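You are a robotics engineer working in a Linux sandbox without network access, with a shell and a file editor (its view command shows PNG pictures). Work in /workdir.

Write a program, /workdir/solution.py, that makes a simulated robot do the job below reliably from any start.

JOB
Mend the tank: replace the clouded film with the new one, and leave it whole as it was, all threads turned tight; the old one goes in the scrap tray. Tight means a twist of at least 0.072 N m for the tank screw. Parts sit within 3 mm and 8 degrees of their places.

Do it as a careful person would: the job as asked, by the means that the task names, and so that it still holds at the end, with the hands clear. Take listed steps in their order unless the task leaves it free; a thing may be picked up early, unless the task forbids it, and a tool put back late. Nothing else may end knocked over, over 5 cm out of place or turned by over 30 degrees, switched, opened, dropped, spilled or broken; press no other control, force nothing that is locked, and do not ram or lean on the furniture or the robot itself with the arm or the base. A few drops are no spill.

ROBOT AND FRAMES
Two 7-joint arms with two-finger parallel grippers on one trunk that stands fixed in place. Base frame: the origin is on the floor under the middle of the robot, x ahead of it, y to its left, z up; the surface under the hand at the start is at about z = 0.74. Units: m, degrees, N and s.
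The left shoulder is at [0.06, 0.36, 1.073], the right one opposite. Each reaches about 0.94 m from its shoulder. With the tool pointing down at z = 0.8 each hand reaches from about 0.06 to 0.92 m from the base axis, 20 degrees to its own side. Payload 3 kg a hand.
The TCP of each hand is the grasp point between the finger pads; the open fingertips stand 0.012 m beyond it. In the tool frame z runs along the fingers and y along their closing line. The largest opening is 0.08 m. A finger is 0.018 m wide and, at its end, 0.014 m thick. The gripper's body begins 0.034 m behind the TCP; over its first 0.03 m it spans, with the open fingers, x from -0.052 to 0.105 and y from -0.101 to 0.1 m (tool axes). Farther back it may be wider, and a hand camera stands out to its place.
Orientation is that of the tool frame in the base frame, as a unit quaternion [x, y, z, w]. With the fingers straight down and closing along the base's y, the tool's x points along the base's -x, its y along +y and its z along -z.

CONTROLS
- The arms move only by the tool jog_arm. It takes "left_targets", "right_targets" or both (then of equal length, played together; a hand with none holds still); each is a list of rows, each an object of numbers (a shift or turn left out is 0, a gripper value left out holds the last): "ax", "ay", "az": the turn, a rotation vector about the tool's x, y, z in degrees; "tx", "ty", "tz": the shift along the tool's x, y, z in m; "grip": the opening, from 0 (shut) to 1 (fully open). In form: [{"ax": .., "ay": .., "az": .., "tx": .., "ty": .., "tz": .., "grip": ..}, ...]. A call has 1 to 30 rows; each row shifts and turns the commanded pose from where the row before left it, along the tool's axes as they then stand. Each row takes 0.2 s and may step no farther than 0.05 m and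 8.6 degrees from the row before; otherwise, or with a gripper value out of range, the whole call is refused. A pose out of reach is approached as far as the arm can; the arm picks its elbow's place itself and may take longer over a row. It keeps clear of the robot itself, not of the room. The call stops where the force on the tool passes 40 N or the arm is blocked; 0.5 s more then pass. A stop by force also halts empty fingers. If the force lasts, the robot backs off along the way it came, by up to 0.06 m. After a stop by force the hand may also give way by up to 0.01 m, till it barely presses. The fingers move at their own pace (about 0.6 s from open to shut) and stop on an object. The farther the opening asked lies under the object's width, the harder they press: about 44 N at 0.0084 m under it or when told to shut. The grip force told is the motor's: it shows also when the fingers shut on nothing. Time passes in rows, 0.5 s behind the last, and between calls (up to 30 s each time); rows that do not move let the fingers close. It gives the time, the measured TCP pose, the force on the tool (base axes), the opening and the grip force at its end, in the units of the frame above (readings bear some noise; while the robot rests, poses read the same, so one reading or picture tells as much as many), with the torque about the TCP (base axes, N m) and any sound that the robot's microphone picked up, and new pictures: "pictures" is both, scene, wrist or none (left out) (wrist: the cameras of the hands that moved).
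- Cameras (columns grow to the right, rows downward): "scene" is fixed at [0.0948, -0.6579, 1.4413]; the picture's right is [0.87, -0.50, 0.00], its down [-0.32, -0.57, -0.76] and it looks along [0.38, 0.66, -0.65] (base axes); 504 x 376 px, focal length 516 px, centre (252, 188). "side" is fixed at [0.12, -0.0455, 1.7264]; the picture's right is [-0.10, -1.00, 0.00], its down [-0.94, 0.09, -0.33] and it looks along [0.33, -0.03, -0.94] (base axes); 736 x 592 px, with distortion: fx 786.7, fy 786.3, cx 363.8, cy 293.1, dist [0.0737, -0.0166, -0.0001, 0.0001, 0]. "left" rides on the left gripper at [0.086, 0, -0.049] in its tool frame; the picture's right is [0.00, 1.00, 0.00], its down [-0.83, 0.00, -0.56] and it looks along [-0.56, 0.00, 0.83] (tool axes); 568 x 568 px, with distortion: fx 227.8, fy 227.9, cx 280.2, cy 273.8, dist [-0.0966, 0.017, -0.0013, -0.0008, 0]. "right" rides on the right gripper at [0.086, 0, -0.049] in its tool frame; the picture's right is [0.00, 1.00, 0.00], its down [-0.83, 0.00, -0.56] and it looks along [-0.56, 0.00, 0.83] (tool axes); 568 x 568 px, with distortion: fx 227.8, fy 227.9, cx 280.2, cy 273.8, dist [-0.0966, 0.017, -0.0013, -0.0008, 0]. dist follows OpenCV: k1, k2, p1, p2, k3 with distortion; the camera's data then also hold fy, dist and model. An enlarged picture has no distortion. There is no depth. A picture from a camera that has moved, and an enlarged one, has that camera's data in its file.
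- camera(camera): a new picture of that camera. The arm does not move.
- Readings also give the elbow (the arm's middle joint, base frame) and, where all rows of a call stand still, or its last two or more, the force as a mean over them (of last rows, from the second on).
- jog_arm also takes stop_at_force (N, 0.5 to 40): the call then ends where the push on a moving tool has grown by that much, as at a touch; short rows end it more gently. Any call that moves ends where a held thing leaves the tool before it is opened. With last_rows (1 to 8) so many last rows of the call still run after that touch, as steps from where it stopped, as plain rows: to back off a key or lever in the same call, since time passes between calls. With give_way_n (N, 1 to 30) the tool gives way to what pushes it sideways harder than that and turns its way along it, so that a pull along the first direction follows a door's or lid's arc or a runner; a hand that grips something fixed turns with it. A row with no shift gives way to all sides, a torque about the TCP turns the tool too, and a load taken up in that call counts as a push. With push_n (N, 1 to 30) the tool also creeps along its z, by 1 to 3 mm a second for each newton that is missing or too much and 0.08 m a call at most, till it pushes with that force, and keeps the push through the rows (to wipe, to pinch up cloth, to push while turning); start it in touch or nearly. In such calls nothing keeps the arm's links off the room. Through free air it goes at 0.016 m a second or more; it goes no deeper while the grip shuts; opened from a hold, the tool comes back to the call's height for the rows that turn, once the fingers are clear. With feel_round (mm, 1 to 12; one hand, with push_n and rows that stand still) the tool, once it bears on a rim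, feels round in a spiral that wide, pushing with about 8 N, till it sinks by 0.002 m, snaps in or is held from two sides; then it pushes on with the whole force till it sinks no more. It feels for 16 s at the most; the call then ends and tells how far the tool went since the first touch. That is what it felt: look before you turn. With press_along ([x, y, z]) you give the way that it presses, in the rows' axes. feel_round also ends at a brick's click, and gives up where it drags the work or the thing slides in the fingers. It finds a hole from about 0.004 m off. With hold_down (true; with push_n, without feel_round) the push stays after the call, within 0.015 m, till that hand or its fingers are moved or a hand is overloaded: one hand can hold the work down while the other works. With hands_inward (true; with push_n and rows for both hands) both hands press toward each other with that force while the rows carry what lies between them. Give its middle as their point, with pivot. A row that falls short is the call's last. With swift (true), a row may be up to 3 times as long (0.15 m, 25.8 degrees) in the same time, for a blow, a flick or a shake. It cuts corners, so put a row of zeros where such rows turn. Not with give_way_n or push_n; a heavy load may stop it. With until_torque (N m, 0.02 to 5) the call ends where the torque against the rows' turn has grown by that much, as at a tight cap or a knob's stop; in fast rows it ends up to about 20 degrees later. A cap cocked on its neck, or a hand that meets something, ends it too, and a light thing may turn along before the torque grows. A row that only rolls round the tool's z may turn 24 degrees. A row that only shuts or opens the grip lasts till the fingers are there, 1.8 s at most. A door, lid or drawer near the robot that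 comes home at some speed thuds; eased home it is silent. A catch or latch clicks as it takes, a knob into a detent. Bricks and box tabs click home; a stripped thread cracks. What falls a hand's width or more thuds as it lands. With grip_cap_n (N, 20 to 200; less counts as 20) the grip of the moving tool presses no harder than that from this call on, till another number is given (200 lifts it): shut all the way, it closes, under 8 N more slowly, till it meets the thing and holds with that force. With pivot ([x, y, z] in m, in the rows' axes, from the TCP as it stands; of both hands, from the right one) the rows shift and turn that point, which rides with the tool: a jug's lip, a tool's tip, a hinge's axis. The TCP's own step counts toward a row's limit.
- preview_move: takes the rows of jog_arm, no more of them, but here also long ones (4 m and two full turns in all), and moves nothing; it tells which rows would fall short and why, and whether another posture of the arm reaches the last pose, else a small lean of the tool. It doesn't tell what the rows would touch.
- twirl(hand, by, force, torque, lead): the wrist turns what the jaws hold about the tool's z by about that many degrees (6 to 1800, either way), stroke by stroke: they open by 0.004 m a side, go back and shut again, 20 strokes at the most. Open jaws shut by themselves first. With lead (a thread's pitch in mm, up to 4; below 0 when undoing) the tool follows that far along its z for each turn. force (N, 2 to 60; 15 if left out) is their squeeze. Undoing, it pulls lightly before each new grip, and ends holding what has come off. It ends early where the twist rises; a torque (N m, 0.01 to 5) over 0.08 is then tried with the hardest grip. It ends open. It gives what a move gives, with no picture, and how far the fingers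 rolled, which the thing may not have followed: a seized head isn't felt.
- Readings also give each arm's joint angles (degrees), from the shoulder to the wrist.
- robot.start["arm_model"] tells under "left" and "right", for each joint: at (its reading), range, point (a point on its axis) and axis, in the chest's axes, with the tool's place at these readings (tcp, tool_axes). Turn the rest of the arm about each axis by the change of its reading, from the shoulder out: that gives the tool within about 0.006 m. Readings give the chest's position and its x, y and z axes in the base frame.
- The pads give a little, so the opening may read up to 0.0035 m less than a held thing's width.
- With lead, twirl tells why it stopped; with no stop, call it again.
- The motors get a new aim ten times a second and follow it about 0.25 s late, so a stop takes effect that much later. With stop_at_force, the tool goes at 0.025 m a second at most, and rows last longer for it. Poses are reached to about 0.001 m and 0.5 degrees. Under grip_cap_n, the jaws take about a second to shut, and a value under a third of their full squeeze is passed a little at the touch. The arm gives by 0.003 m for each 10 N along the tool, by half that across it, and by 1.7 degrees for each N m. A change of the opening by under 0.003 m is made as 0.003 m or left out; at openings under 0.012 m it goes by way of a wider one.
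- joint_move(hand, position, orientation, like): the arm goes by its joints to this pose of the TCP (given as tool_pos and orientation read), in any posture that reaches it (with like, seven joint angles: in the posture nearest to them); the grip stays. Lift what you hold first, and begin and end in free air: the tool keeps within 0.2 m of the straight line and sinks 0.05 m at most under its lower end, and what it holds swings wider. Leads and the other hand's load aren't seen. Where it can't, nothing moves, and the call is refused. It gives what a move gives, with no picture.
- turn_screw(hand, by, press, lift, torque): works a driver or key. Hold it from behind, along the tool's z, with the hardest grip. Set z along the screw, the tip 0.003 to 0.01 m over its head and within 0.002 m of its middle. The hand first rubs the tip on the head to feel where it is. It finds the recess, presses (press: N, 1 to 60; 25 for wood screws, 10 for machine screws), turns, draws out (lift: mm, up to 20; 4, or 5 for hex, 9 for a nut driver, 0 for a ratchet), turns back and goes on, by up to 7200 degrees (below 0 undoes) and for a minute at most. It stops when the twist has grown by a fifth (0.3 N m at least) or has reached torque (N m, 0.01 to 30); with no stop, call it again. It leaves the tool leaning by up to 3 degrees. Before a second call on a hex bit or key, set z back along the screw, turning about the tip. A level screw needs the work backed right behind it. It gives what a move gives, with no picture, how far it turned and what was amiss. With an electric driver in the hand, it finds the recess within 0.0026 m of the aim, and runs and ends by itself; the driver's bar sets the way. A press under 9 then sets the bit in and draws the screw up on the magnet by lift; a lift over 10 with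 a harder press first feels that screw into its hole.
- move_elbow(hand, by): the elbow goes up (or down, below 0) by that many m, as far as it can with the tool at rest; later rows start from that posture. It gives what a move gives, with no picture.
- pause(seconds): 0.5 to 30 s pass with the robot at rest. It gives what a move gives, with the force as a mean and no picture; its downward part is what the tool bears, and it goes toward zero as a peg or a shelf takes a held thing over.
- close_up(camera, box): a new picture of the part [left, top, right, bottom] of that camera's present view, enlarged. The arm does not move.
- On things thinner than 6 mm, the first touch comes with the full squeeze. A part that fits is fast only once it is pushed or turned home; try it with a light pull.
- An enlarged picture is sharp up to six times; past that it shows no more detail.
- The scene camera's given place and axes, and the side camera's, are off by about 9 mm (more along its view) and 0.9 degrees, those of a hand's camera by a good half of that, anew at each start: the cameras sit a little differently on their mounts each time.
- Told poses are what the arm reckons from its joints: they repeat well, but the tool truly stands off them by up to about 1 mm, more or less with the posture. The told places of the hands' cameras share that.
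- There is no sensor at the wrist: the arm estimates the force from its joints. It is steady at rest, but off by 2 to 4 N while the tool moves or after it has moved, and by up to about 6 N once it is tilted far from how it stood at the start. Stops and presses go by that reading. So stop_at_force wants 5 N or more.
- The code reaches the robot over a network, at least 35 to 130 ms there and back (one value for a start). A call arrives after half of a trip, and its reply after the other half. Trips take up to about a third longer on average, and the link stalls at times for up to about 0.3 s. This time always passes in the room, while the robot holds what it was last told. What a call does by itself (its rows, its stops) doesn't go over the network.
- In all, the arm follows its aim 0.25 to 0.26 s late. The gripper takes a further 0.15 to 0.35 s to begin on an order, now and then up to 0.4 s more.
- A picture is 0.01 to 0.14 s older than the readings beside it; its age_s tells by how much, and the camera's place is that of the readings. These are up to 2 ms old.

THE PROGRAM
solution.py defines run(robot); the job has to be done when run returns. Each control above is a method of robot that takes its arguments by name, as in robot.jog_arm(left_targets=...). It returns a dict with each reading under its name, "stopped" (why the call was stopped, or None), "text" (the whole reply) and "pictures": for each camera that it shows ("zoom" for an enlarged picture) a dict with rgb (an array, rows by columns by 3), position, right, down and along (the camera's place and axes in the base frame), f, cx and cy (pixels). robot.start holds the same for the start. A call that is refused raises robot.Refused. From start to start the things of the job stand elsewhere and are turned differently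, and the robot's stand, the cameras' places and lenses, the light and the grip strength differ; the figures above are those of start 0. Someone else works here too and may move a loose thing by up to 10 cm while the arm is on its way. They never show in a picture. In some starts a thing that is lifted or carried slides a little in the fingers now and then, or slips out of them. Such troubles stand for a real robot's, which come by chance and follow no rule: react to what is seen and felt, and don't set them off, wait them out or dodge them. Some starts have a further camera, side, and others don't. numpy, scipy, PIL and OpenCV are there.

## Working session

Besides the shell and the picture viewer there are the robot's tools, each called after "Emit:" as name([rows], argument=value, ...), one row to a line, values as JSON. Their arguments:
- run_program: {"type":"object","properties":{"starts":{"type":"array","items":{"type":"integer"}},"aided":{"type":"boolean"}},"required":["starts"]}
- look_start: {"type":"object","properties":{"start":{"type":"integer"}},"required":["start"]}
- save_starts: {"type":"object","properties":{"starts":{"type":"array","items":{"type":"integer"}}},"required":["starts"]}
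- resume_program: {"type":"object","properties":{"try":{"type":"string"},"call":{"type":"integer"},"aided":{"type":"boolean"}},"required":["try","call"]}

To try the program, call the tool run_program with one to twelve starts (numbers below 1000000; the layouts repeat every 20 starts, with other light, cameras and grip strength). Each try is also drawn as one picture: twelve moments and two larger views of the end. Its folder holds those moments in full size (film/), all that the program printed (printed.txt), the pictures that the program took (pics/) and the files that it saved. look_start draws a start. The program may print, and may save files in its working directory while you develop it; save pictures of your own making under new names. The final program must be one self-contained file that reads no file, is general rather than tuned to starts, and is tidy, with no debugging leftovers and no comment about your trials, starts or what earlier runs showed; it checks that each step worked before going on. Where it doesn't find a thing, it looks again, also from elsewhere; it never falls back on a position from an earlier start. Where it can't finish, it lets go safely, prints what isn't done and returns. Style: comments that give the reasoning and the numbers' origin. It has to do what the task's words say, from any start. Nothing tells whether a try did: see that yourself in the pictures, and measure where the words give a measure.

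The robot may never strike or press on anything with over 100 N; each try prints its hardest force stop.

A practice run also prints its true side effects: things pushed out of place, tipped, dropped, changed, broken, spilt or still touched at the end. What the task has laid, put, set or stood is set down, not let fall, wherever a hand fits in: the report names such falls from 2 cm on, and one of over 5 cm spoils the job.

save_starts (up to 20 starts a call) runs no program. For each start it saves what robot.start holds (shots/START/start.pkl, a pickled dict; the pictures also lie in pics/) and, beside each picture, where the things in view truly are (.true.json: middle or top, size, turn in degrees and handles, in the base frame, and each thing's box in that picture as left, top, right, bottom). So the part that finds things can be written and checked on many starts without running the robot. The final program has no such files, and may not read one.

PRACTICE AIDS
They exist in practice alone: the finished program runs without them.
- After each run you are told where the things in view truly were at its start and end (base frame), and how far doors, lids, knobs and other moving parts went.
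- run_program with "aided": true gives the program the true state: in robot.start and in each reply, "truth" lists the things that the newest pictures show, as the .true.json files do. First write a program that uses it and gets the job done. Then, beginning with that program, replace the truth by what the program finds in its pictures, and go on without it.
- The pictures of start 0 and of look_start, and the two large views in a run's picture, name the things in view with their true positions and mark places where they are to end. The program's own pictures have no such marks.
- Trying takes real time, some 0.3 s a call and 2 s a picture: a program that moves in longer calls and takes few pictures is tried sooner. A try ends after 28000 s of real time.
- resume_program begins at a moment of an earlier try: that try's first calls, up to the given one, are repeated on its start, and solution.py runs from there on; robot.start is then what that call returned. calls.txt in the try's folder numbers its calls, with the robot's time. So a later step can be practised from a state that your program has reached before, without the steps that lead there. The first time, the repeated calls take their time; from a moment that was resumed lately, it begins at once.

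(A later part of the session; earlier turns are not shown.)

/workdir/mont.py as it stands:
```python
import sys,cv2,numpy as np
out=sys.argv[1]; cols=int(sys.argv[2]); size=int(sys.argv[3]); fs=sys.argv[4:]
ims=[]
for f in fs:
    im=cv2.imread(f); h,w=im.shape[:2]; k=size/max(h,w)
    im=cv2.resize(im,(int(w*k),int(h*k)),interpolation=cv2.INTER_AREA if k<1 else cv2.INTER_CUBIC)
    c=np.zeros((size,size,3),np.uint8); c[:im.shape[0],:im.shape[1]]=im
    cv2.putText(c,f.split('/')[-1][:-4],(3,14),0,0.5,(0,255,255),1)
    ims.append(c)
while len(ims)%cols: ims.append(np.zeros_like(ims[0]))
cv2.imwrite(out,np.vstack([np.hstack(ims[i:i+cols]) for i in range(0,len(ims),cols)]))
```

View /workdir/v/a.png

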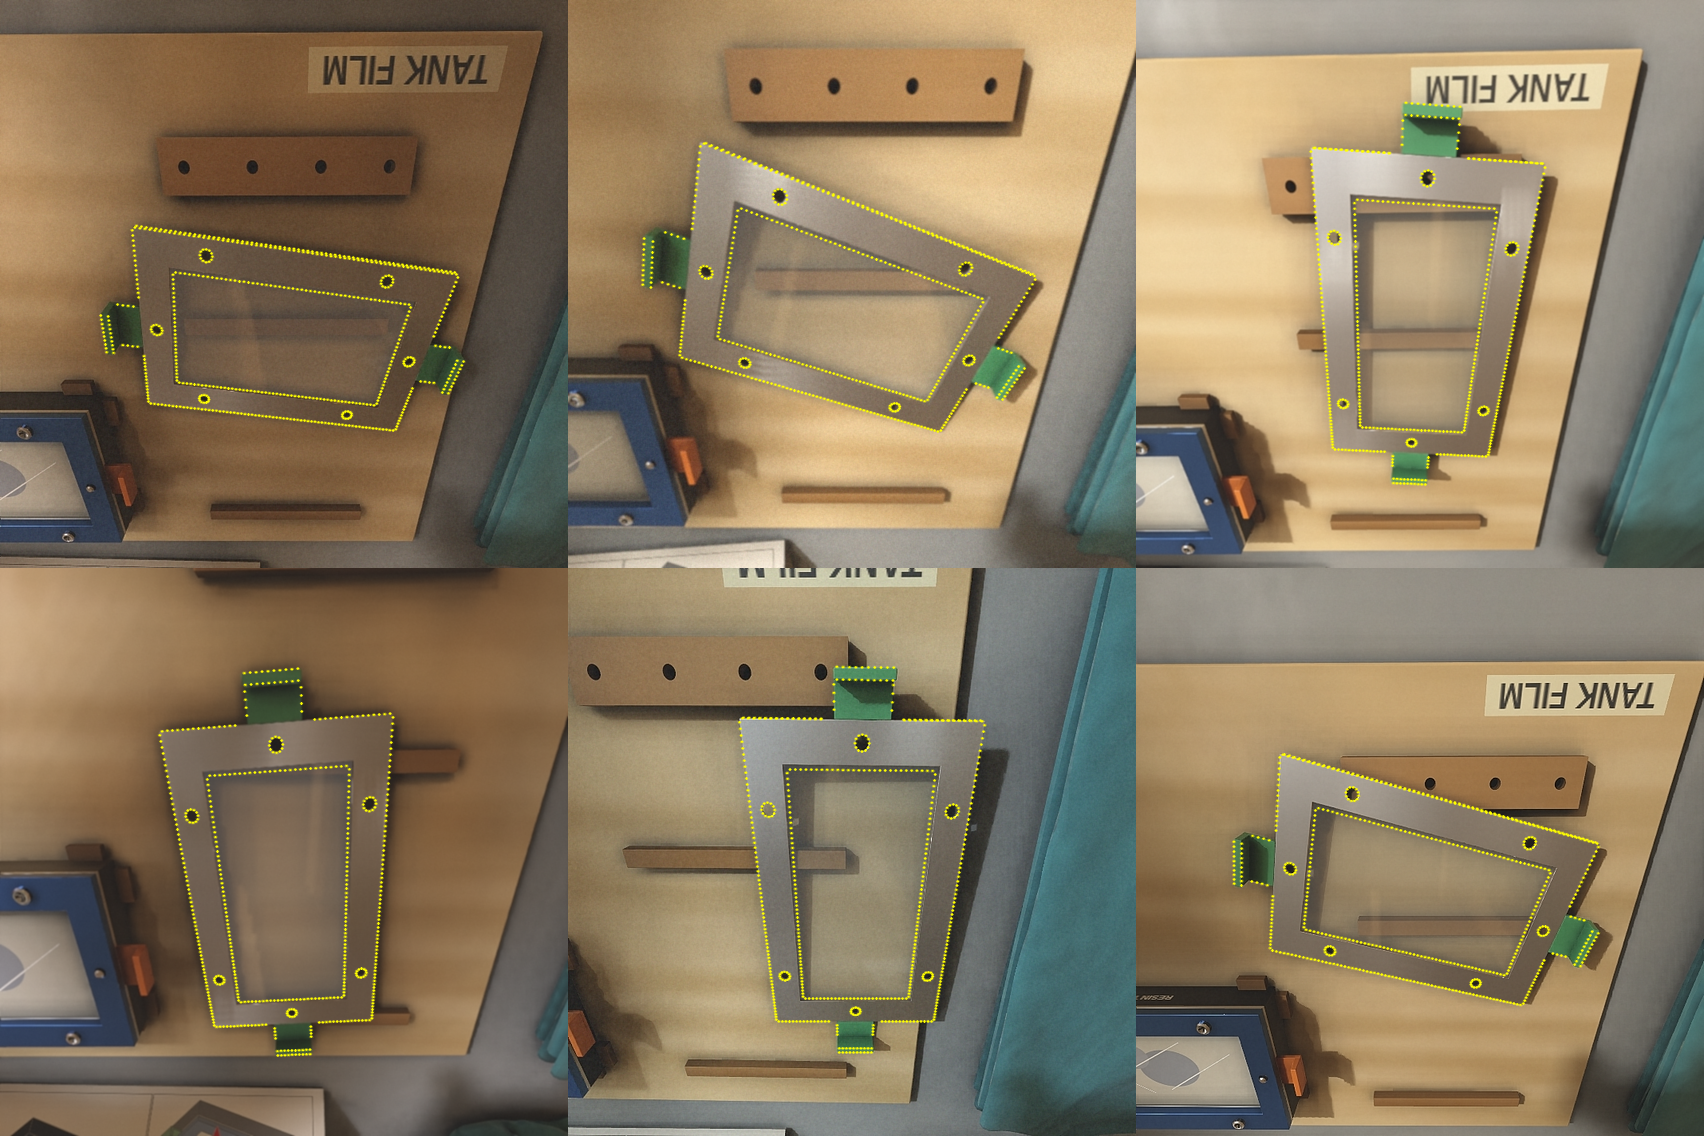

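```bash
cd /workdir; ls; ls dev runs; cat dev/p1_geom.py
```

```text
dev
mont.py
pics
runs
shots
solution.py
start0
tools_sum.py
v
dev:
base.py
e1.py
e2.py
e3.py
e4.py
e5.py
e6.py
e7.py
e8.py
mounts.pkl
off.py
p1_geom.py
p2_fit.py
t1.py
t2.py
t3.py

runs:
002_start0
003_start0
004_start0
005_start0
006_start0
007_start0
008_start0
008_start1
008_start2
008_start3
008_start8
008_start9
009_start0
010_start0
import cv2
import numpy as np
from scipy.ndimage import gaussian_filter1d
from scipy.optimize import least_squares
from scipy.spatial.transform import Rotation

MM = 0.001

# ---------------------------------------------------------------------------
# Sizes.  Parts were measured in close-ups; the hand's come from its data sheet.
# A part's frame has its origin in the middle of its top face, x along its long
# side and z up.  Poses are 4 x 4 matrices in the base frame.
# ---------------------------------------------------------------------------
TABLE_Z = 0.74
BOARD_Z = TABLE_Z + 9 * MM
HALF_L, HALF_W = 88 * MM, 56 * MM        # body, film frame and ring share this outline
BODY_H, FILM_H, RING_H = 26 * MM, 3 * MM, 7 * MM
RING_WINDOW = (70 * MM, 38 * MM)
FILM_WINDOW = (68 * MM, 36 * MM)
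SCREW_XY = [(50 * MM, 47 * MM), (-50 * MM, -47 * MM), (50 * MM, -47 * MM), (-50 * MM, 47 * MM)]  # crosswise
PIN_XY = [(79 * MM, 0.0), (-79 * MM, 0.0)]
HOLE_R = 3.3 * MM
TAB_X, TAB_HALF_W, TAB_T, TAB_TOP = 104 * MM, 13 * MM, 4 * MM, 13 * MM
TRAY_HALF, TRAY_H, TRAY_FLOOR = (117.5 * MM, 75 * MM), 22 * MM, 4 * MM
TIP = 12 * MM                            # the fingertips stand this far beyond the TCP
DOWN = np.diag([-1.0, 1.0, -1.0])        # fingers down, closing along the base's y


def pose(p=(0, 0, 0), R=None):
    M = np.eye(4)
    M[:3, 3] = p
    if R is not None:
        M[:3, :3] = R
    return M


def rot(axis, degrees):
    return Rotation.from_euler(axis, degrees, degrees=True).as_matrix()


def nudge(v):
    """The pose of a shift v[:3] (m) and a rotation vector v[3:] (rad)."""
    return pose(v[:3], Rotation.from_rotvec(v[3:]).as_matrix())


def raised(M, dz):
    return pose((0, 0, dz)) @ M


def carry(M, points):
    return np.asarray(points, float) @ M[:3, :3].T + M[:3, 3]


def inv(M):
    return np.linalg.inv(M)


def heading(M):
    """Where the x axis points, in degrees about the vertical."""
    return np.degrees(np.arctan2(M[1, 0], M[0, 0]))


def tilt(M):
    return np.degrees(np.arccos(np.clip(abs(M[2, 2]), 0, 1)))


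def level(M):
    return pose(M[:3, 3], rot('z', heading(M)))


def wrap(degrees, period=360):
    return (degrees + period / 2) % period - period / 2


def angle_between(A, B):
    return np.degrees(Rotation.from_matrix(A[:3, :3].T @ B[:3, :3]).magnitude())


def corners(half_x=HALF_L, half_y=HALF_W, z=0.0):
    return np.array([[half_x, half_y, z], [-half_x, half_y, z], [-half_x, -half_y, z], [half_x, -half_y, z]])


def gap(A, B):
    """How far the corners of a frame-shaped part move between two poses."""
    return np.linalg.norm(carry(A, corners()) - carry(B, corners()), axis=1).max()


def facing(M, like):
    """The parts look the same after half a turn: pick the turn nearer to `like`."""
    return M if M[:3, 0] @ like[:3, 0] >= 0 else M @ pose(R=rot('z', 180))


# The hand camera in the tool frame, as the data sheet gives it (columns: right, down, along).
CAMERA = pose((0.086, 0, -0.049), np.array([[0, -0.828, -0.5607], [1, 0, 0], [0, -0.5607, 0.828]]))
CAMERA[:3, :3] = Rotation.from_matrix(CAMERA[:3, :3]).as_matrix()
```

```bash
cd /workdir; cat dev/p2_fit.py; echo ------; cat dev/off.py
```

```text
# ---------------------------------------------------------------------------
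# Pictures, and fitting a part's edges to them
# ---------------------------------------------------------------------------
class View:
    """A picture from a hand camera; `mount` corrects the camera's told pose."""

    def __init__(self, picture, mount=None, opening=0.08):
        self.rgb = np.asarray(picture['rgb'], np.float32)
        axes = np.column_stack([picture[k] for k in ('right', 'down', 'along')])
        self.told = pose(picture['position'], Rotation.from_matrix(axes).as_matrix())
        self.tool = self.told @ inv(CAMERA)
        self.mount = np.eye(4) if mount is None else mount
        self.opening = opening
        self.focal = np.array([picture['f'], picture.get('fy', picture['f'])], float)
        self.centre = np.array([picture['cx'], picture['cy']], float)
        self.dist = picture.get('dist')

    @property
    def eye(self):
        return self.told @ self.mount

    def project(self, points):
        q = carry(inv(self.eye), points)
        x, y = (q[..., i] / np.maximum(q[..., 2], 1e-3) for i in (0, 1))
        if self.dist is not None:
            k1, k2, p1, p2, k3 = self.dist
            r2 = np.minimum(x * x + y * y, 4.0)
            g = 1 + r2 * (k1 + r2 * (k2 + r2 * k3))
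            x, y = (x * g + 2 * p1 * x * y + p2 * (r2 + 2 * x * x),
                    y * g + p1 * (r2 + 2 * y * y) + 2 * p2 * x * y)
        return np.stack([x, y], -1) * self.focal + self.centre

    def shows(self, points, margin=3):
        """Which points lie in the picture and are not hidden by the hand itself."""
        u = self.project(points)
        size = np.array(self.rgb.shape[1::-1])
        seen = ((u > margin) & (u < size - 1 - margin)).all(-1)
        eye = carry(inv(self.tool), self.eye[:3, 3])
        ray = carry(inv(self.tool), points) - eye
        seen &= ray[..., 2] > -0.45 * ray[..., 0]          # the gripper's body hides flatter rays
        ray = np.where(np.abs(ray) < 1e-9, 1e-9, ray)
        for side in (-1, 1):                               # each finger as two boxes: pad and shank
            for z0, z1, y0, y1 in ((-0.012, TIP + MM, -MM, 0.016), (-0.04, -0.008, 0.002, 0.03)):
                a = (np.array([-0.011, side * (self.opening / 2 + y0), z0]) - eye) / ray
                b = (np.array([0.011, side * (self.opening / 2 + y1), z1]) - eye) / ray
                enter, leave = np.minimum(a, b).max(-1), np.maximum(a, b).min(-1)
                seen &= (enter > leave) | (enter > 1)
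        return seen

    def colours(self, pixels):
        u = np.asarray(pixels, np.float32)
        return cv2.remap(self.rgb, u[..., 0], u[..., 1], cv2.INTER_LINEAR, borderMode=cv2.BORDER_REPLICATE)


def blueness(rgb):
    """Logarithms of channel ratios hardly change between light and shade."""
    r, g, b = np.moveaxis(np.log(rgb + 8), -1, 0)
    return np.minimum(b - r, 2.5 * (b - g))


def greenness(rgb):
    r, g, b = np.moveaxis(np.log(rgb + 8), -1, 0)
    return np.minimum(g - r, g - b + 0.05)


def redness(rgb):
    r, g, b = np.moveaxis(np.log(rgb + 8), -1, 0)
    return r - g - np.maximum(g - b, 0)


def orangeness(rgb):
    r, g, b = np.moveaxis(np.log(rgb + 8), -1, 0)
    return np.minimum(r - g, 2 * (g - b))


class Edges:
    """Points along a part's edges, each with its direction and the normals of its two faces.

    With a `hue`, only the outline counts, and only where that hue lies on its inner side."""

    def __init__(self, hue=None):
        self.hue = hue
        self.rows = []

    def line(self, a, b, face1, face2, weight=1.0, keep=None):
        a, b = np.array(a, float), np.array(b, float)
        length = np.linalg.norm(b - a)
        count = max(2, int(length / (2.5 * MM)))
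        for s in np.linspace(1.5 * MM, length - 1.5 * MM, count) / length:
            p = a + s * (b - a)
            if keep is None or keep(p):
                self.rows.append([*p, *(b - a) / length, *face1, *face2, weight])

    def rectangle(self, half, z, up=1, inward=False, keep=None):
        c = corners(*half, z)
        for i, out in enumerate(([0, 1, 0], [-1, 0, 0], [0, -1, 0], [1, 0, 0])):
            self.line(c[i], c[(i + 1) % 4], (0, 0, up), np.array(out) * (-1 if inward else 1), keep=keep)

    def circle(self, xy, radius, z, inward=False, weight=1.0):
        for a in np.linspace(0, 2 * np.pi, 12, endpoint=False):
            out = np.array([np.cos(a), np.sin(a), 0])
            self.rows.append([*(np.array([*xy, z]) + radius * out), -out[1], out[0], 0,
                              0, 0, 1, *(-out if inward else out), weight])


def ring_edges():
    model = Edges(blueness)
    for z, up in ((0, 1), (-RING_H, -1)):
        model.rectangle((HALF_L, HALF_W), z, up)
        model.rectangle(RING_WINDOW, z, up, inward=True)
    return model


def film_edges():
    model = Edges()

    def beside_tab(p):
        return abs(p[1]) > TAB_HALF_W + 4 * MM
    for z, up in ((0, 1), (-FILM_H, -1)):
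        model.rectangle((HALF_L, HALF_W), z, up, keep=beside_tab)
    model.rectangle(FILM_WINDOW, 0, inward=True)
    for xy in SCREW_XY + PIN_XY:
        model.circle(xy, HOLE_R, 0, inward=True)
    for end in (-1, 1):                                    # the top of each tab
        for out in (-1, 1):
            x = end * TAB_X + out * TAB_T / 2
            model.line((x, -TAB_HALF_W, TAB_TOP), (x, TAB_HALF_W, TAB_TOP), (0, 0, 1), (out, 0, 0))
            model.line((end * (HALF_L + 2 * MM), out * TAB_HALF_W, 0), (end * (TAB_X - 2 * MM), out * TAB_HALF_W, 0),
                       (0, 0, 1), (0, out, 0))
    return model


def edge_profiles(view, model, M, reach):
    """Edge strength across each visible model point, out to `reach` (m) on both sides.

    Returns the strengths, their spacing in pixels, how each point's offset changes with
    a nudge of the pose, the points' weights and their pixels per metre."""
    rows = np.array(model.rows)
    local, along, face1, face2, weight = rows[:, :3], rows[:, 3:6], rows[:, 6:9], rows[:, 9:12], rows[:, 12]
    sight = carry(inv(M), view.eye[:3, 3]) - local
    front1, front2 = (sight * face1).sum(1) > 0, (sight * face2).sum(1) > 0
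    use = (front1 != front2) if model.hue else (front1 | front2)
    use &= view.shows(carry(M, local))
    if not use.any():
        return None
    local, along, outward, weight = local[use], along[use], (face1 + face2)[use], weight[use]
    u = view.project(carry(M, local))
    step = 1e-5

    def slope(shift):
        return (view.project(carry(M, local + step * shift)) - u) / step
    tangent = slope(along)
    scale = np.linalg.norm(tangent, axis=1)
    tangent /= scale[:, None]
    normal = tangent[:, ::-1] * [1, -1]
    normal *= np.sign((slope(outward) * normal).sum(1) + 1e-12)[:, None]
    moves = list(np.eye(3)) + [np.cross(axis, local) for axis in np.eye(3)]
    jacobian = np.column_stack([(slope(m) * normal).sum(1) for m in moves])
    spacing = np.maximum(0.5, reach * scale / 40)
    offsets = np.arange(-48, 49)[None, :, None] * spacing[:, None, None]
    line = u[:, None] + offsets * normal[:, None]
    rgb = np.mean([view.colours(line + (k * 0.4 * MM * scale[:, None] * tangent)[:, None]) for k in range(-2, 3)], 0)
    # The square root evens out the contrast in light and shade; colour counts double,
    # since a grey frame can be as bright as the wood under it.
    root = np.sqrt(rgb + 4)
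    grey = root.mean(-1, keepdims=True)
    strength = np.linalg.norm(gaussian_filter1d(grey + 2 * (root - grey), 1.8, axis=1, order=1), axis=-1)
    if model.hue:
        hue = gaussian_filter1d(model.hue(rgb), 1.5, axis=1)
        strength *= np.clip((np.roll(hue, 5, 1) - np.roll(hue, -5, 1)) / 0.25, 0, 1)
    strength = strength[:, 8:-8]
    strength /= strength.max(1, keepdims=True) * 0.5 + strength + 0.06
    return strength, spacing, jacobian, weight, scale


def peaks_of(strength, spacing):
    """The four strongest edges of each profile: offsets in pixels, and strengths."""
    left, mid, right = strength[:, :-2], strength[:, 1:-1], strength[:, 2:]
    height = np.where((mid > left) & (mid >= right) & (mid > 0.2), mid, 0)
    best = np.argsort(-height, 1)[:, :4]
    left, mid, right, height = (np.take_along_axis(a, best, 1) for a in (left, mid, right, height))
    place = best + 1 - strength.shape[1] // 2 + np.clip(0.5 * (right - left) / (2 * mid - left - right + 1e-9), -1, 1)
    return place * spacing[:, None], height


def fit_edges(views, model, M, reach=4 * MM, slack=(4 * MM, 3.0), flat=False):
    """The pose near M that best lays the model's edges on edges in the pictures.

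    `slack` (m, degrees) says how far off M may be; `flat` keeps its height and tilt.
    Returns the pose and the share of the visible points that lie on an edge."""
    prior = np.array([slack[0]] * 3 + [np.radians(slack[1])] * 3)
    if flat:
        prior[2:5] = 1e-6
    random = np.random.default_rng(0)
    share = 0.0
    for search in (reach, max(reach / 3, 1.5 * MM), 1.2 * MM):
        found = [p for p in (edge_profiles(v, model, M, search) for v in views) if p is not None]
        if not found or sum(len(p[0]) for p in found) < 25:
            return M, 0.0
        strength, spacing, jacobian, weight, scale = (np.concatenate(a) for a in zip(*found))
        place, height = peaks_of(strength, spacing)
        J = jacobian * prior
        width = np.maximum(np.maximum(0.8, spacing * 1.2), 0.2 * MM * scale)

        def match(steps, widen):
            miss = (place[None] - (steps @ J.T)[:, :, None]) / (widen * width[None, :, None])
            return height[None] * np.exp(-0.5 * miss ** 2)

        def merit(steps, widen):
            return match(steps, widen).max(2) @ weight - 0.5 * (steps ** 2).sum(1)

        def polish(step):
            for widen in (2.5, 2, 1.5, 1.5, 1, 1, 1):
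                m = match(step[None], widen)[0]
                target = np.take_along_axis(place, m.argmax(1)[:, None], 1)[:, 0]
                w = m.max(1) * weight / width ** 2
                step = np.linalg.solve(J.T @ (J * w[:, None]) + np.eye(6), J.T @ (w * target))
            return step
        # Shadows and the faces' lower edges run beside the true ones, so poses are first
        # drawn from random picks of edge points, and only the best few are polished.
        steps = np.zeros((1, 6))
        if search > 1.2 * MM:
            pick = random.integers(len(J), size=(1500, 7))
            which = (height[pick] ** 2 * random.random((1500, 7, 4)) ** 2).argmax(2)
            A = J[pick] * (height[pick, which] > 0)[..., None] / width[pick][..., None]
            b = place[pick, which] / width[pick]
            At = A.transpose(0, 2, 1)
            drawn = np.linalg.solve(At @ A + np.eye(6), At @ b[..., None])[..., 0]
            steps = np.vstack([steps, drawn[np.argsort(-merit(drawn, 2))[:12]]])
        steps = np.array([polish(s) for s in steps])
        step = steps[merit(steps, 1).argmax()]
        share = float(np.average(match(step[None], 1)[0].max(1) > 0.2, weights=weight))
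        M = M @ nudge(step * prior)
    return M, share


def calibrate(views, ring_poses):
    """The camera's true mount and the ring's pose, from fits made in several hand poses.

    Each fit gives the ring as seen from the camera; the right mount makes them all agree."""
    seen = [inv(v.eye) @ M for v, M in zip(views, ring_poses)]

    def misses(x):
        mount, ring = nudge(x[:6]), ring_poses[0] @ nudge(x[6:])
        apart = [carry(v.told @ mount @ s, corners()) - carry(ring, corners()) for v, s in zip(views, seen)]
        # The mount is off by about 5 mm and 0.5 degrees; told poses by some 0.3 mm.
        return np.r_[np.ravel(apart) / (0.3 * MM), x[:3] / (5 * MM), x[3:6] / np.radians(0.7)]
    result = least_squares(misses, np.zeros(12), x_scale=0.01, loss='soft_l1', f_scale=2.0)
    spread = np.sqrt(np.mean(result.fun[:-6] ** 2)) * 0.3 * MM
    return nudge(result.x[:6]), ring_poses[0] @ nudge(result.x[6:]), spread


------
import json, glob, sys, time, os
for f in ('p1_geom','p2_fit','p3_find'):
    if os.path.exists(f'/workdir/dev/{f}.py'): exec(open(f'/workdir/dev/{f}.py').read())
np.set_printoptions(precision=2, suppress=True, linewidth=200)
def load(f, mount=None, opening=0.08):
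    p = json.load(open(f[:-4] + '.json')); p['rgb'] = cv2.imread(f)[:, :, ::-1]
    return View(p, mount, opening)
def truths(s):
    th = {}
    for f in glob.glob(f'/workdir/shots/{s % 20}/pics/*.true.json'):
        for t in json.load(open(f))['things']:
            if 'centre' in t: th[t['name']] = t
    return th
def draw(v, model, M, k=1):
    im = cv2.resize(np.ascontiguousarray(v.rgb[:, :, ::-1].astype(np.uint8)), None, fx=k, fy=k, interpolation=cv2.INTER_CUBIC)
    rows = np.array(model.rows); P = carry(M, rows[:, :3])
    sight = carry(inv(M), v.eye[:3, 3]) - rows[:, :3]
    f1, f2 = (sight * rows[:, 6:9]).sum(1) > 0, (sight * rows[:, 9:12]).sum(1) > 0
    use = ((f1 != f2) if model.hue else (f1 | f2)) & v.shows(P)
    for u in (v.project(P[use]) + .5) * k - .5: cv2.circle(im, tuple(np.round(u * 16).astype(int)), 12, (0, 255, 255), -1, cv2.LINE_AA, 4)
    return im
def sheet(name, ims, cols, size=None):
    if size: ims = [cv2.resize(i, (size, size), interpolation=cv2.INTER_AREA) for i in ims]
    ims = list(ims)
    while len(ims) % cols: ims.append(np.zeros_like(ims[0]))
    cv2.imwrite(name, np.vstack([np.hstack(ims[i:i+cols]) for i in range(0, len(ims), cols)]))
def vec(M): return np.r_[M[:3, 3] * 1000, Rotation.from_matrix(M[:3, :3]).as_rotvec(degrees=True)]
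```

```bash
cd /workdir; cat dev/base.py; echo -----; cat dev/e8.py; echo ----; cat dev/t1.py; echo ---; cat dev/t2.py; echo ---; cat dev/t3.py
```

```text
import numpy as np, cv2, pickle, json
from scipy.spatial.transform import Rotation as Rot

DOWN = np.diag([-1.0, 1.0, -1.0])

def rz(deg): return Rot.from_euler('z', deg, degrees=True).as_matrix()
def ry(deg): return Rot.from_euler('y', deg, degrees=True).as_matrix()
def rx(deg): return Rot.from_euler('x', deg, degrees=True).as_matrix()

class Bot:
    def __init__(s, robot):
        s.r = robot; s.last = robot.start; s.n = 0
        s.aim = {h: (s.pos(h), s.rot(h)) for h in ('left', 'right')}
    def sync(s, h): s.aim[h] = (s.pos(h), s.rot(h))
    def call(s, name, **kw):
        out = getattr(s.r, name)(**kw)
        if 'left_tool_pos' in out: s.last = out
        return out
    def pos(s, h): return np.array(s.last[h + '_tool_pos'], float)
    def rot(s, h): return Rot.from_quat(s.last[h + '_orientation']).as_matrix()
    def force(s, h): return np.array(s.last[h + '_wrist_force'], float)
    def rows(s, h, p, R=None, step=0.045, turn=8.0, grip=None, p0=None, R0=None):
        p0 = s.pos(h) if p0 is None else p0
        R0 = s.rot(h) if R0 is None else R0
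        R = R0 if R is None else R
        d = np.asarray(p, float) - p0
        rv = Rot.from_matrix(R0.T @ R).as_rotvec(degrees=True)
        n = int(max(1, np.ceil(np.linalg.norm(d) / step), np.ceil(np.linalg.norm(rv) / turn)))
        rows = []
        for i in range(n):
            Ri = R0 @ Rot.from_rotvec(rv * i / n, degrees=True).as_matrix()
            t = Ri.T @ d / n
            row = dict(zip(('tx','ty','tz','ax','ay','az'), map(float, [*t, *(rv / n)])))
            if grip is not None: row['grip'] = grip
            rows.append(row)
        return rows
    def move(s, h, p, R=None, step=0.045, turn=8.0, grip=None, **kw):
        p0, R0 = s.aim[h]
        rows = s.rows(h, p, R, step, turn, grip, p0, R0)
        s.aim[h] = (np.array(p, float), R0 if R is None else R)
        for i in range(0, len(rows), 30):
            out = s.call('jog_arm', **{h + '_targets': rows[i:i+30]}, **kw)
            if out['stopped']:
                print('stopped:', out['stopped']); s.sync(h); break
        return out
    def grip(s, h, w, **kw):
        return s.call('jog_arm', **{h + '_targets': [{'grip': w / 0.08}]}, **kw)
    def show(s, h, tag=''):
        L = s.last
        print(tag, 't', L['time_s'], 'pos', L[h+'_tool_pos'], 'rv', np.round(Rot.from_matrix(s.rot(h) @ DOWN.T).as_rotvec(degrees=True),1), 'F', L[h+'_wrist_force'], 'M', L[h+'_moment'], 'open', L[h+'_opening'], L[h+'_grasp_force'], 'J', L[h+'_joint angles'], 'stop', str(L['stopped'])[:70])
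    def pic(s, cam, tag=None):
        p = s.call('camera', camera=cam)['pictures'][cam]
        if tag: pickle.dump(p, open(tag + '.pkl', 'wb'))
        return p
    def zoom(s, cam, box, tag=None):
        out = s.call('close_up', camera=cam, box=[int(b) for b in box])
        p = out['pictures']['zoom']
        if tag: pickle.dump(p, open(tag + '.pkl', 'wb'))
        return p

def project(p, X):
    X = np.atleast_2d(X) - p['position']
    z = X @ p['along']; x = X @ p['right'] / z; y = X @ p['down'] / z
    if p.get('dist') is not None:
        k1, k2, p1, p2, k3 = p['dist']; r2 = x*x + y*y
        g = 1 + k1*r2 + k2*r2*r2 + k3*r2**3
        x, y = x*g + 2*p1*x*y + p2*(r2 + 2*x*x), y*g + p1*(r2 + 2*y*y) + 2*p2*x*y
    return np.c_[p['f']*x + p['cx'], p.get('fy', p['f'])*y + p['cy']]

def truth(st, name):
    return [t for t in (st['truth']['things'] if isinstance(st['truth'], dict) else st['truth']) if t['name'] == name and 'centre' in t]

def camlook(target, dist, R):
    along = R @ np.array([-0.56, 0, 0.83]); along /= np.linalg.norm(along)
    return np.asarray(target) - along * dist - R @ np.array([0.086, 0, -0.049])

def extra(o):
    return {k: v for k, v in o.items() if not k.startswith(('left', 'right', 'chest', 'stopped in')) and k not in ('text', 'pictures', 'truth')}

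def settle(b, h, p, R=None, n=3, **kw):
    for i in range(n):
        b.move(h, p, R, **kw)
        e = np.asarray(p) - b.pos(h)
        if np.linalg.norm(e) < 0.0002: break
    return e

def watch(b, cam, X, w, tag=None):
    R = b.rot(cam)
    p = dict(position=b.pos(cam) + R @ [0.086, 0, -0.049], right=R @ [0, 1, 0], down=R @ [-0.828, 0, -0.561], along=R @ [-0.561, 0, 0.828], f=228, cx=280, cy=274, dist=[-0.0966, 0.017, 0, 0, 0])
    u = project(p, np.asarray(X))[0]
    return b.zoom(cam, [max(0, u[0]-w), max(0, u[1]-w), min(567, u[0]+w), min(567, u[1]+w)], tag)

def things(out, names=('tank screw',)):
    tr = out.get('truth')
    if tr is None: return None
    tr = tr['things'] if isinstance(tr, dict) else tr
    return [(t['name'], t['centre'], t['yaw'], t['tilt'], t['foot_top_z']) for t in tr if t['name'] in names and 'centre' in t]

LOG = open('log.txt', 'w')
def print(*a):
    LOG.write(' '.join(str(x) for x in a) + '\n'); LOG.flush()

def scr(b, S, cam='right'):
    L = things(b.call('camera', camera=cam))
    return min(L, key=lambda t: np.linalg.norm(np.array(t[1][:2]) - S[:2]))[1:]

def nominal(b, cam):
    R = b.rot(cam)
    return dict(position=b.pos(cam) + R @ [0.086, 0, -0.049], right=R @ [0, 1, 0], down=R @ [-0.828, 0, -0.561], along=R @ [-0.561, 0, 0.828], f=228, cx=280, cy=274, dist=[-0.0966, 0.017, 0, 0, 0])

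def frame(b, cam, X, margin=12):
    u = project(nominal(b, cam), np.asarray(X))
    lo, hi = u.min(0) - margin, u.max(0) + margin
    c, w = (lo + hi) / 2, min(283, (hi - lo).max() / 2)
    c = np.clip(c, w, 567 - w)
    return b.zoom(cam, [c[0]-w, c[1]-w, c[0]+w, c[1]+w])
-----
def run(robot):
    b = Bot(robot); h = 'right'
    S = np.array([0.483, -0.025, 0.786])
    b.show(h, 'start'); print(scr(b, S))
    o = b.call('jog_arm', right_targets=[{'grip': 0.06}] + [{'az': -24}] * 9 + [{'grip': 0.18}]); b.show(h, 'undo')
    watch(b, h, S + [0, 0, 0.005], 60); print(scr(b, S))
    o = b.call('jog_arm', right_targets=[{'az': 24}] * 9); b.show(h, 'back')
    watch(b, h, S + [0, 0, 0.005], 60); print(scr(b, S))
    # how far does the tool stray while it rolls?  stop it mid-roll in free air
    b.sync(h); b.move(h, S + [0, 0, 0.05]); b.show(h, 'air')
    for n in (2, 2, 2, 3):
        b.call('jog_arm', right_targets=[{'az': -24}] * n); b.show(h, 'roll')
    for n in (2, 2, 2, 3):
        b.call('jog_arm', right_targets=[{'az': 24}] * n); b.show(h, 'unroll')
----
exec(open('/workdir/dev/off.py').read())
import pickle
RING = ring_edges(); mounts = {}
for s in (0, 1, 2, 3, 8, 9):
    T = pose(np.array(truths(s)['blue clamp ring']['centre']) + [0, 0, 0.004], rot('z', 90))
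    Z = sorted(glob.glob(f'runs/008_start{s}/pics/*zoom.png'))
    for h, fs in (('right', Z[:6]), ('left', Z[6:12])):
        vs = [load(f) for f in fs]; t = time.time()
        fits = [fit_edges([v], RING, T, 16 * MM, (8 * MM, 2)) for v in vs]
        m, R, sp = calibrate(vs, [f[0] for f in fits]); mounts[s, h] = m
        print(s, h, np.array([f[1] for f in fits]), 'mount', vec(m), 'ring err', vec(inv(T) @ R), 'spread %.2f' % (sp * 1000), '%.1fs' % (time.time() - t))
        if s == 0:
            for v, f in zip(vs, fits): print('     ', vec(inv(T) @ v.told @ m @ inv(v.eye) @ f[0]))
pickle.dump(mounts, open('dev/mounts.pkl', 'wb'))
---
exec(open('/workdir/dev/off.py').read())
import pickle
mounts = pickle.load(open('dev/mounts.pkl', 'rb'))
def solve_dims(items, model, classes, names):
    # items: (view, M); classes(row)->dict name->direction of shift
    rows = np.array(model.rows); K = len(names); H = np.zeros((K, K)); g = np.zeros(K); cnt = np.zeros(K)
    for v, M in items:
        Js, Ds, rs = [], [], []
        sight = carry(inv(M), v.eye[:3, 3]) - rows[:, :3]
        f1, f2 = (sight * rows[:, 6:9]).sum(1) > 0, (sight * rows[:, 9:12]).sum(1) > 0
        use = ((f1 != f2) if model.hue else (f1 | f2)) & v.shows(carry(M, rows[:, :3]))
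        st, sp, J, w, sc = edge_profiles(v, model, M, 1.5 * MM)
        pl, he = peaks_of(st, sp)
        m = he * np.exp(-0.5 * (pl / (0.7 * MM * sc[:, None])) ** 2); r = np.take_along_axis(pl, m.argmax(1)[:, None], 1)[:, 0]; ok = m.max(1) > 0.2
        D = np.zeros((len(r), K))
        for i, row in enumerate(rows[use]):
            for n, d in classes(row).items(): D[i, names.index(n)] = J[i, :3] @ d
        J, D, r = J[ok], D[ok], r[ok]
        P = np.eye(len(r)) - J @ np.linalg.pinv(J)
        H += D.T @ P @ D; g += D.T @ P @ r; cnt += (D != 0).sum(0)
    x = np.linalg.solve(H + np.eye(K) * 1e5, g)
    print({n: (round(a * 1000, 2), int(c)) for n, a, c in zip(names, x, cnt)})
def cls(row):
    p = row[:3]; n = row[9:12]; out = {}
    inner = p[:2] @ n[:2] < 0
    if inner: out['in_x' if abs(n[0]) > .5 else 'in_y'] = -n
    elif abs(n[1]) > .5: out['out_y'] = n
    if p[2] < -0.001: out['h_in' if inner else 'h_out'] = np.array([0, 0, -1.])
    return out
if __name__ == '__main__':
    RING = ring_edges(); items = []; ims = []
    for s in (0, 1, 2, 3, 8, 9):
        T = pose(np.array(truths(s)['blue clamp ring']['centre']) + [0, 0, 0.004], rot('z', 90))
        Z = sorted(glob.glob(f'runs/008_start{s}/pics/*zoom.png'))
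        for h, fs in (('right', Z[:6]), ('left', Z[6:12])):
            for f in fs:
                v = load(f, mounts[s, h]); M, q = fit_edges([v], RING, T, 5 * MM, (3 * MM, 1)); items.append((v, M))
                if (s, h) in ((1, 'left'),): ims.append(draw(v, RING, M))
    solve_dims(items, RING, cls, ['in_x', 'in_y', 'out_y', 'h_in', 'h_out'])
    sheet('v/a.png', ims, 3)
---
__name__ = 'x'
exec(open('/workdir/dev/t2.py').read())
FILM = film_edges(); items = []; ims = []
for s in (0, 1, 2, 3, 8, 9):
    t = truths(s)['film']
    T = pose(np.array(t['centre']) + [0, 0, -0.005], rot('z', t['yaw']))
    f = sorted(glob.glob(f'runs/008_start{s}/pics/*zoom.png'))[-1]
    v = load(f, mounts[s, 'left']); M, q = fit_edges([v], FILM, T, 8 * MM, (4 * MM, 4)); items.append((v, M))
    print(s, q, vec(inv(T) @ M), t['tilt']); ims.append(draw(v, FILM, M))
sheet('v/a.png', ims, 3)
def cf(row):
    p = row[:3]; n = row[9:12]
    if abs(p[0]) > 0.0885:
        if p[2] > 0.005: return {'tab_x': np.array([np.sign(p[0]), 0, 0]), 'tab_z': np.array([0, 0, 1.]), 'tab_t': n}
        return {'tab_w': n}
    for c in SCREW_XY + PIN_XY:
        if np.linalg.norm(p[:2] - c) < 0.005:
            k = 'pin' if c[1] == 0 else 'scr'
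            return {k + '_r': -n, k + '_x': np.array([np.sign(p[0]), 0, 0]), **({'scr_y': np.array([0, np.sign(p[1]), 0])} if k == 'scr' else {})}
    return cls(row)
solve_dims(items, FILM, cf, ['in_x', 'in_y', 'out_y', 'h_out', 'tab_x', 'tab_z', 'tab_t', 'tab_w', 'pin_r', 'pin_x', 'scr_r', 'scr_x', 'scr_y'])
```

View /workdir/start0/pics/000_side.png

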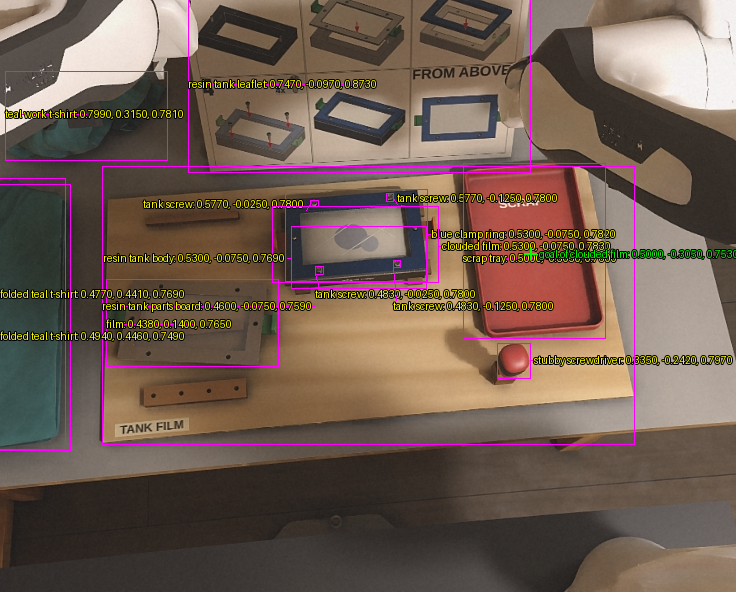

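```bash
cd /workdir; ls runs/008_start0/pics; python mont.py v/a.png 3 560 runs/008_start{0,1,2}/pics/002_left.png runs/008_start{0,1,2}/pics/004_right.png; cat shots/0/pics/000_side.true.json | head -80
```

```text
000_left.json
000_left.png
000_right.json
000_right.png
000_scene.json
000_scene.png
000_side.json
000_side.png
002_left.json
002_left.png
004_right.json
004_right.png
009_zoom.json
009_zoom.png
013_zoom.json
013_zoom.png
016_zoom.json
016_zoom.png
020_zoom.json
020_zoom.png
024_zoom.json
024_zoom.png
027_zoom.json
027_zoom.png
030_right.json
030_right.png
035_zoom.json
035_zoom.png
039_zoom.json
039_zoom.png
042_zoom.json
042_zoom.png
046_zoom.json
046_zoom.png
050_zoom.json
050_zoom.png
053_zoom.json
053_zoom.png
055_zoom.json
055_zoom.png
{"time_s": 0.0, "things": [{"name": "film", "centre": [0.438, 0.14, 0.765], "size": [0.212, 0.112, 0.016], "yaw": 82.0, "tilt": 7, "foot_top_z": [0.749, 0.782], "box": [106, 279, 278, 366]}, {"name": "blue clamp ring", "centre": [0.53, -0.075, 0.782], "size": [0.176, 0.112, 0.008], "yaw": -90.0, "tilt": 0, "foot_top_z": [0.778, 0.786], "box": [285, 189, 427, 281]}, {"name": "tank screw", "centre": [0.483, -0.025, 0.78], "size": [0.009, 0.009, 0.019], "yaw": -90.0, "tilt": 0, "foot_top_z": [0.771, 0.79], "box": [315, 266, 323, 274]}, {"name": "tank screw", "centre": [0.483, -0.125, 0.78], "size": [0.009, 0.009, 0.019], "yaw": -90.0, "tilt": 0, "foot_top_z": [0.771, 0.79], "box": [393, 260, 400, 267]}, {"name": "tank screw", "centre": [0.577, -0.025, 0.78], "size": [0.009, 0.009, 0.019], "yaw": -90.0, "tilt": 0, "foot_top_z": [0.771, 0.79], "box": [310, 200, 318, 206]}, {"name": "tank screw", "centre": [0.577, -0.125, 0.78], "size": [0.009, 0.009, 0.019], "yaw": -90.0, "tilt": 0, "foot_top_z": [0.771, 0.79], "box": [386, 193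, 393, 201]}, {"name": "clouded film", "centre": [0.53, -0.075, 0.783], "size": [0.212, 0.112, 0.016], "yaw": -90.0, "tilt": 0, "foot_top_z": [0.775, 0.791], "box": [272, 206, 438, 282]}, {"name": "scrap tray", "top": [0.5, -0.305, 0.753], "size": [0.142, 0.226], "yaw": 90.0}, {"name": "scrap tray", "centre": [0.5, -0.305, 0.76], "size": [0.15, 0.235, 0.022], "yaw": -90.0, "tilt": 0, "foot_top_z": [0.749, 0.771], "box": [463, 163, 605, 338]}, {"name": "stubby screwdriver", "centre": [0.335, -0.242, 0.797], "size": [0.095, 0.036, 0.033], "yaw": 95.0, "tilt": 83, "foot_top_z": [0.748, 0.846], "handles": [[0.335, -0.245, 0.823]], "box": [497, 343, 530, 378]}, {"name": "teal work t-shirt", "centre": [0.799, 0.315, 0.781], "corners": [[0.686, 0.33, 0.769], [0.798, 0.175, 0.742], [0.918, 0.31, 0.747], [0.841, 0.455, 0.752]], "top_z": 0.881, "own_corners": [[0.843, 0.451, 0.742], [0.817, 0.315, 0.741], [0.722, 0.401, 0.743], [0.878, 0.385, 0.741]], "lies_open": 0.13, "neck": [0.79, 0.176, 0.749], "box": [5, 71, 167, 160]}, {"name": "resin tank body", "centre": [0.53, -0.075, 0.769], "size": [0.176, 0.112, 0.04], "yaw": -90.0, "tilt": 0, "foot_top_z": [0.749, 0.789], "box": [291, 226, 426, 288]}, {"name": "resin tank leaflet", "centre": [0.747, -0.097, 0.873], "size": [0.42, 0.193, 0.265], "yaw": -92.0, "tilt": 0, "foot_top_z": [0.74, 1.005], "box": [188, -9, 530, 172]}, {"name": "resin tank parts board", "centre": [0.46, -0.075, 0.759], "size": [0.66, 0.33, 0.039], "yaw": -90.0, "tilt": 0, "foot_top_z": [0.74, 0.779], "box": [102, 166, 634, 444]}, {"name": "folded teal t-shirt", "centre": [0.477, 0.441, 0.769], "size": [0.286, 0.372, 0.02], "yaw": -89.0, "tilt": 0, "foot_top_z": [0.76, 0.779], "box": [-15, 178, 65, 449]}, {"name": "folded teal t-shirt", "centre": [0.494, 0.446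, 0.749], "size": [0.286, 0.372, 0.02], "yaw": -91.0, "tilt": 0, "foot_top_z": [0.736, 0.762], "box": [-15, 184, 70, 450]}]}
```

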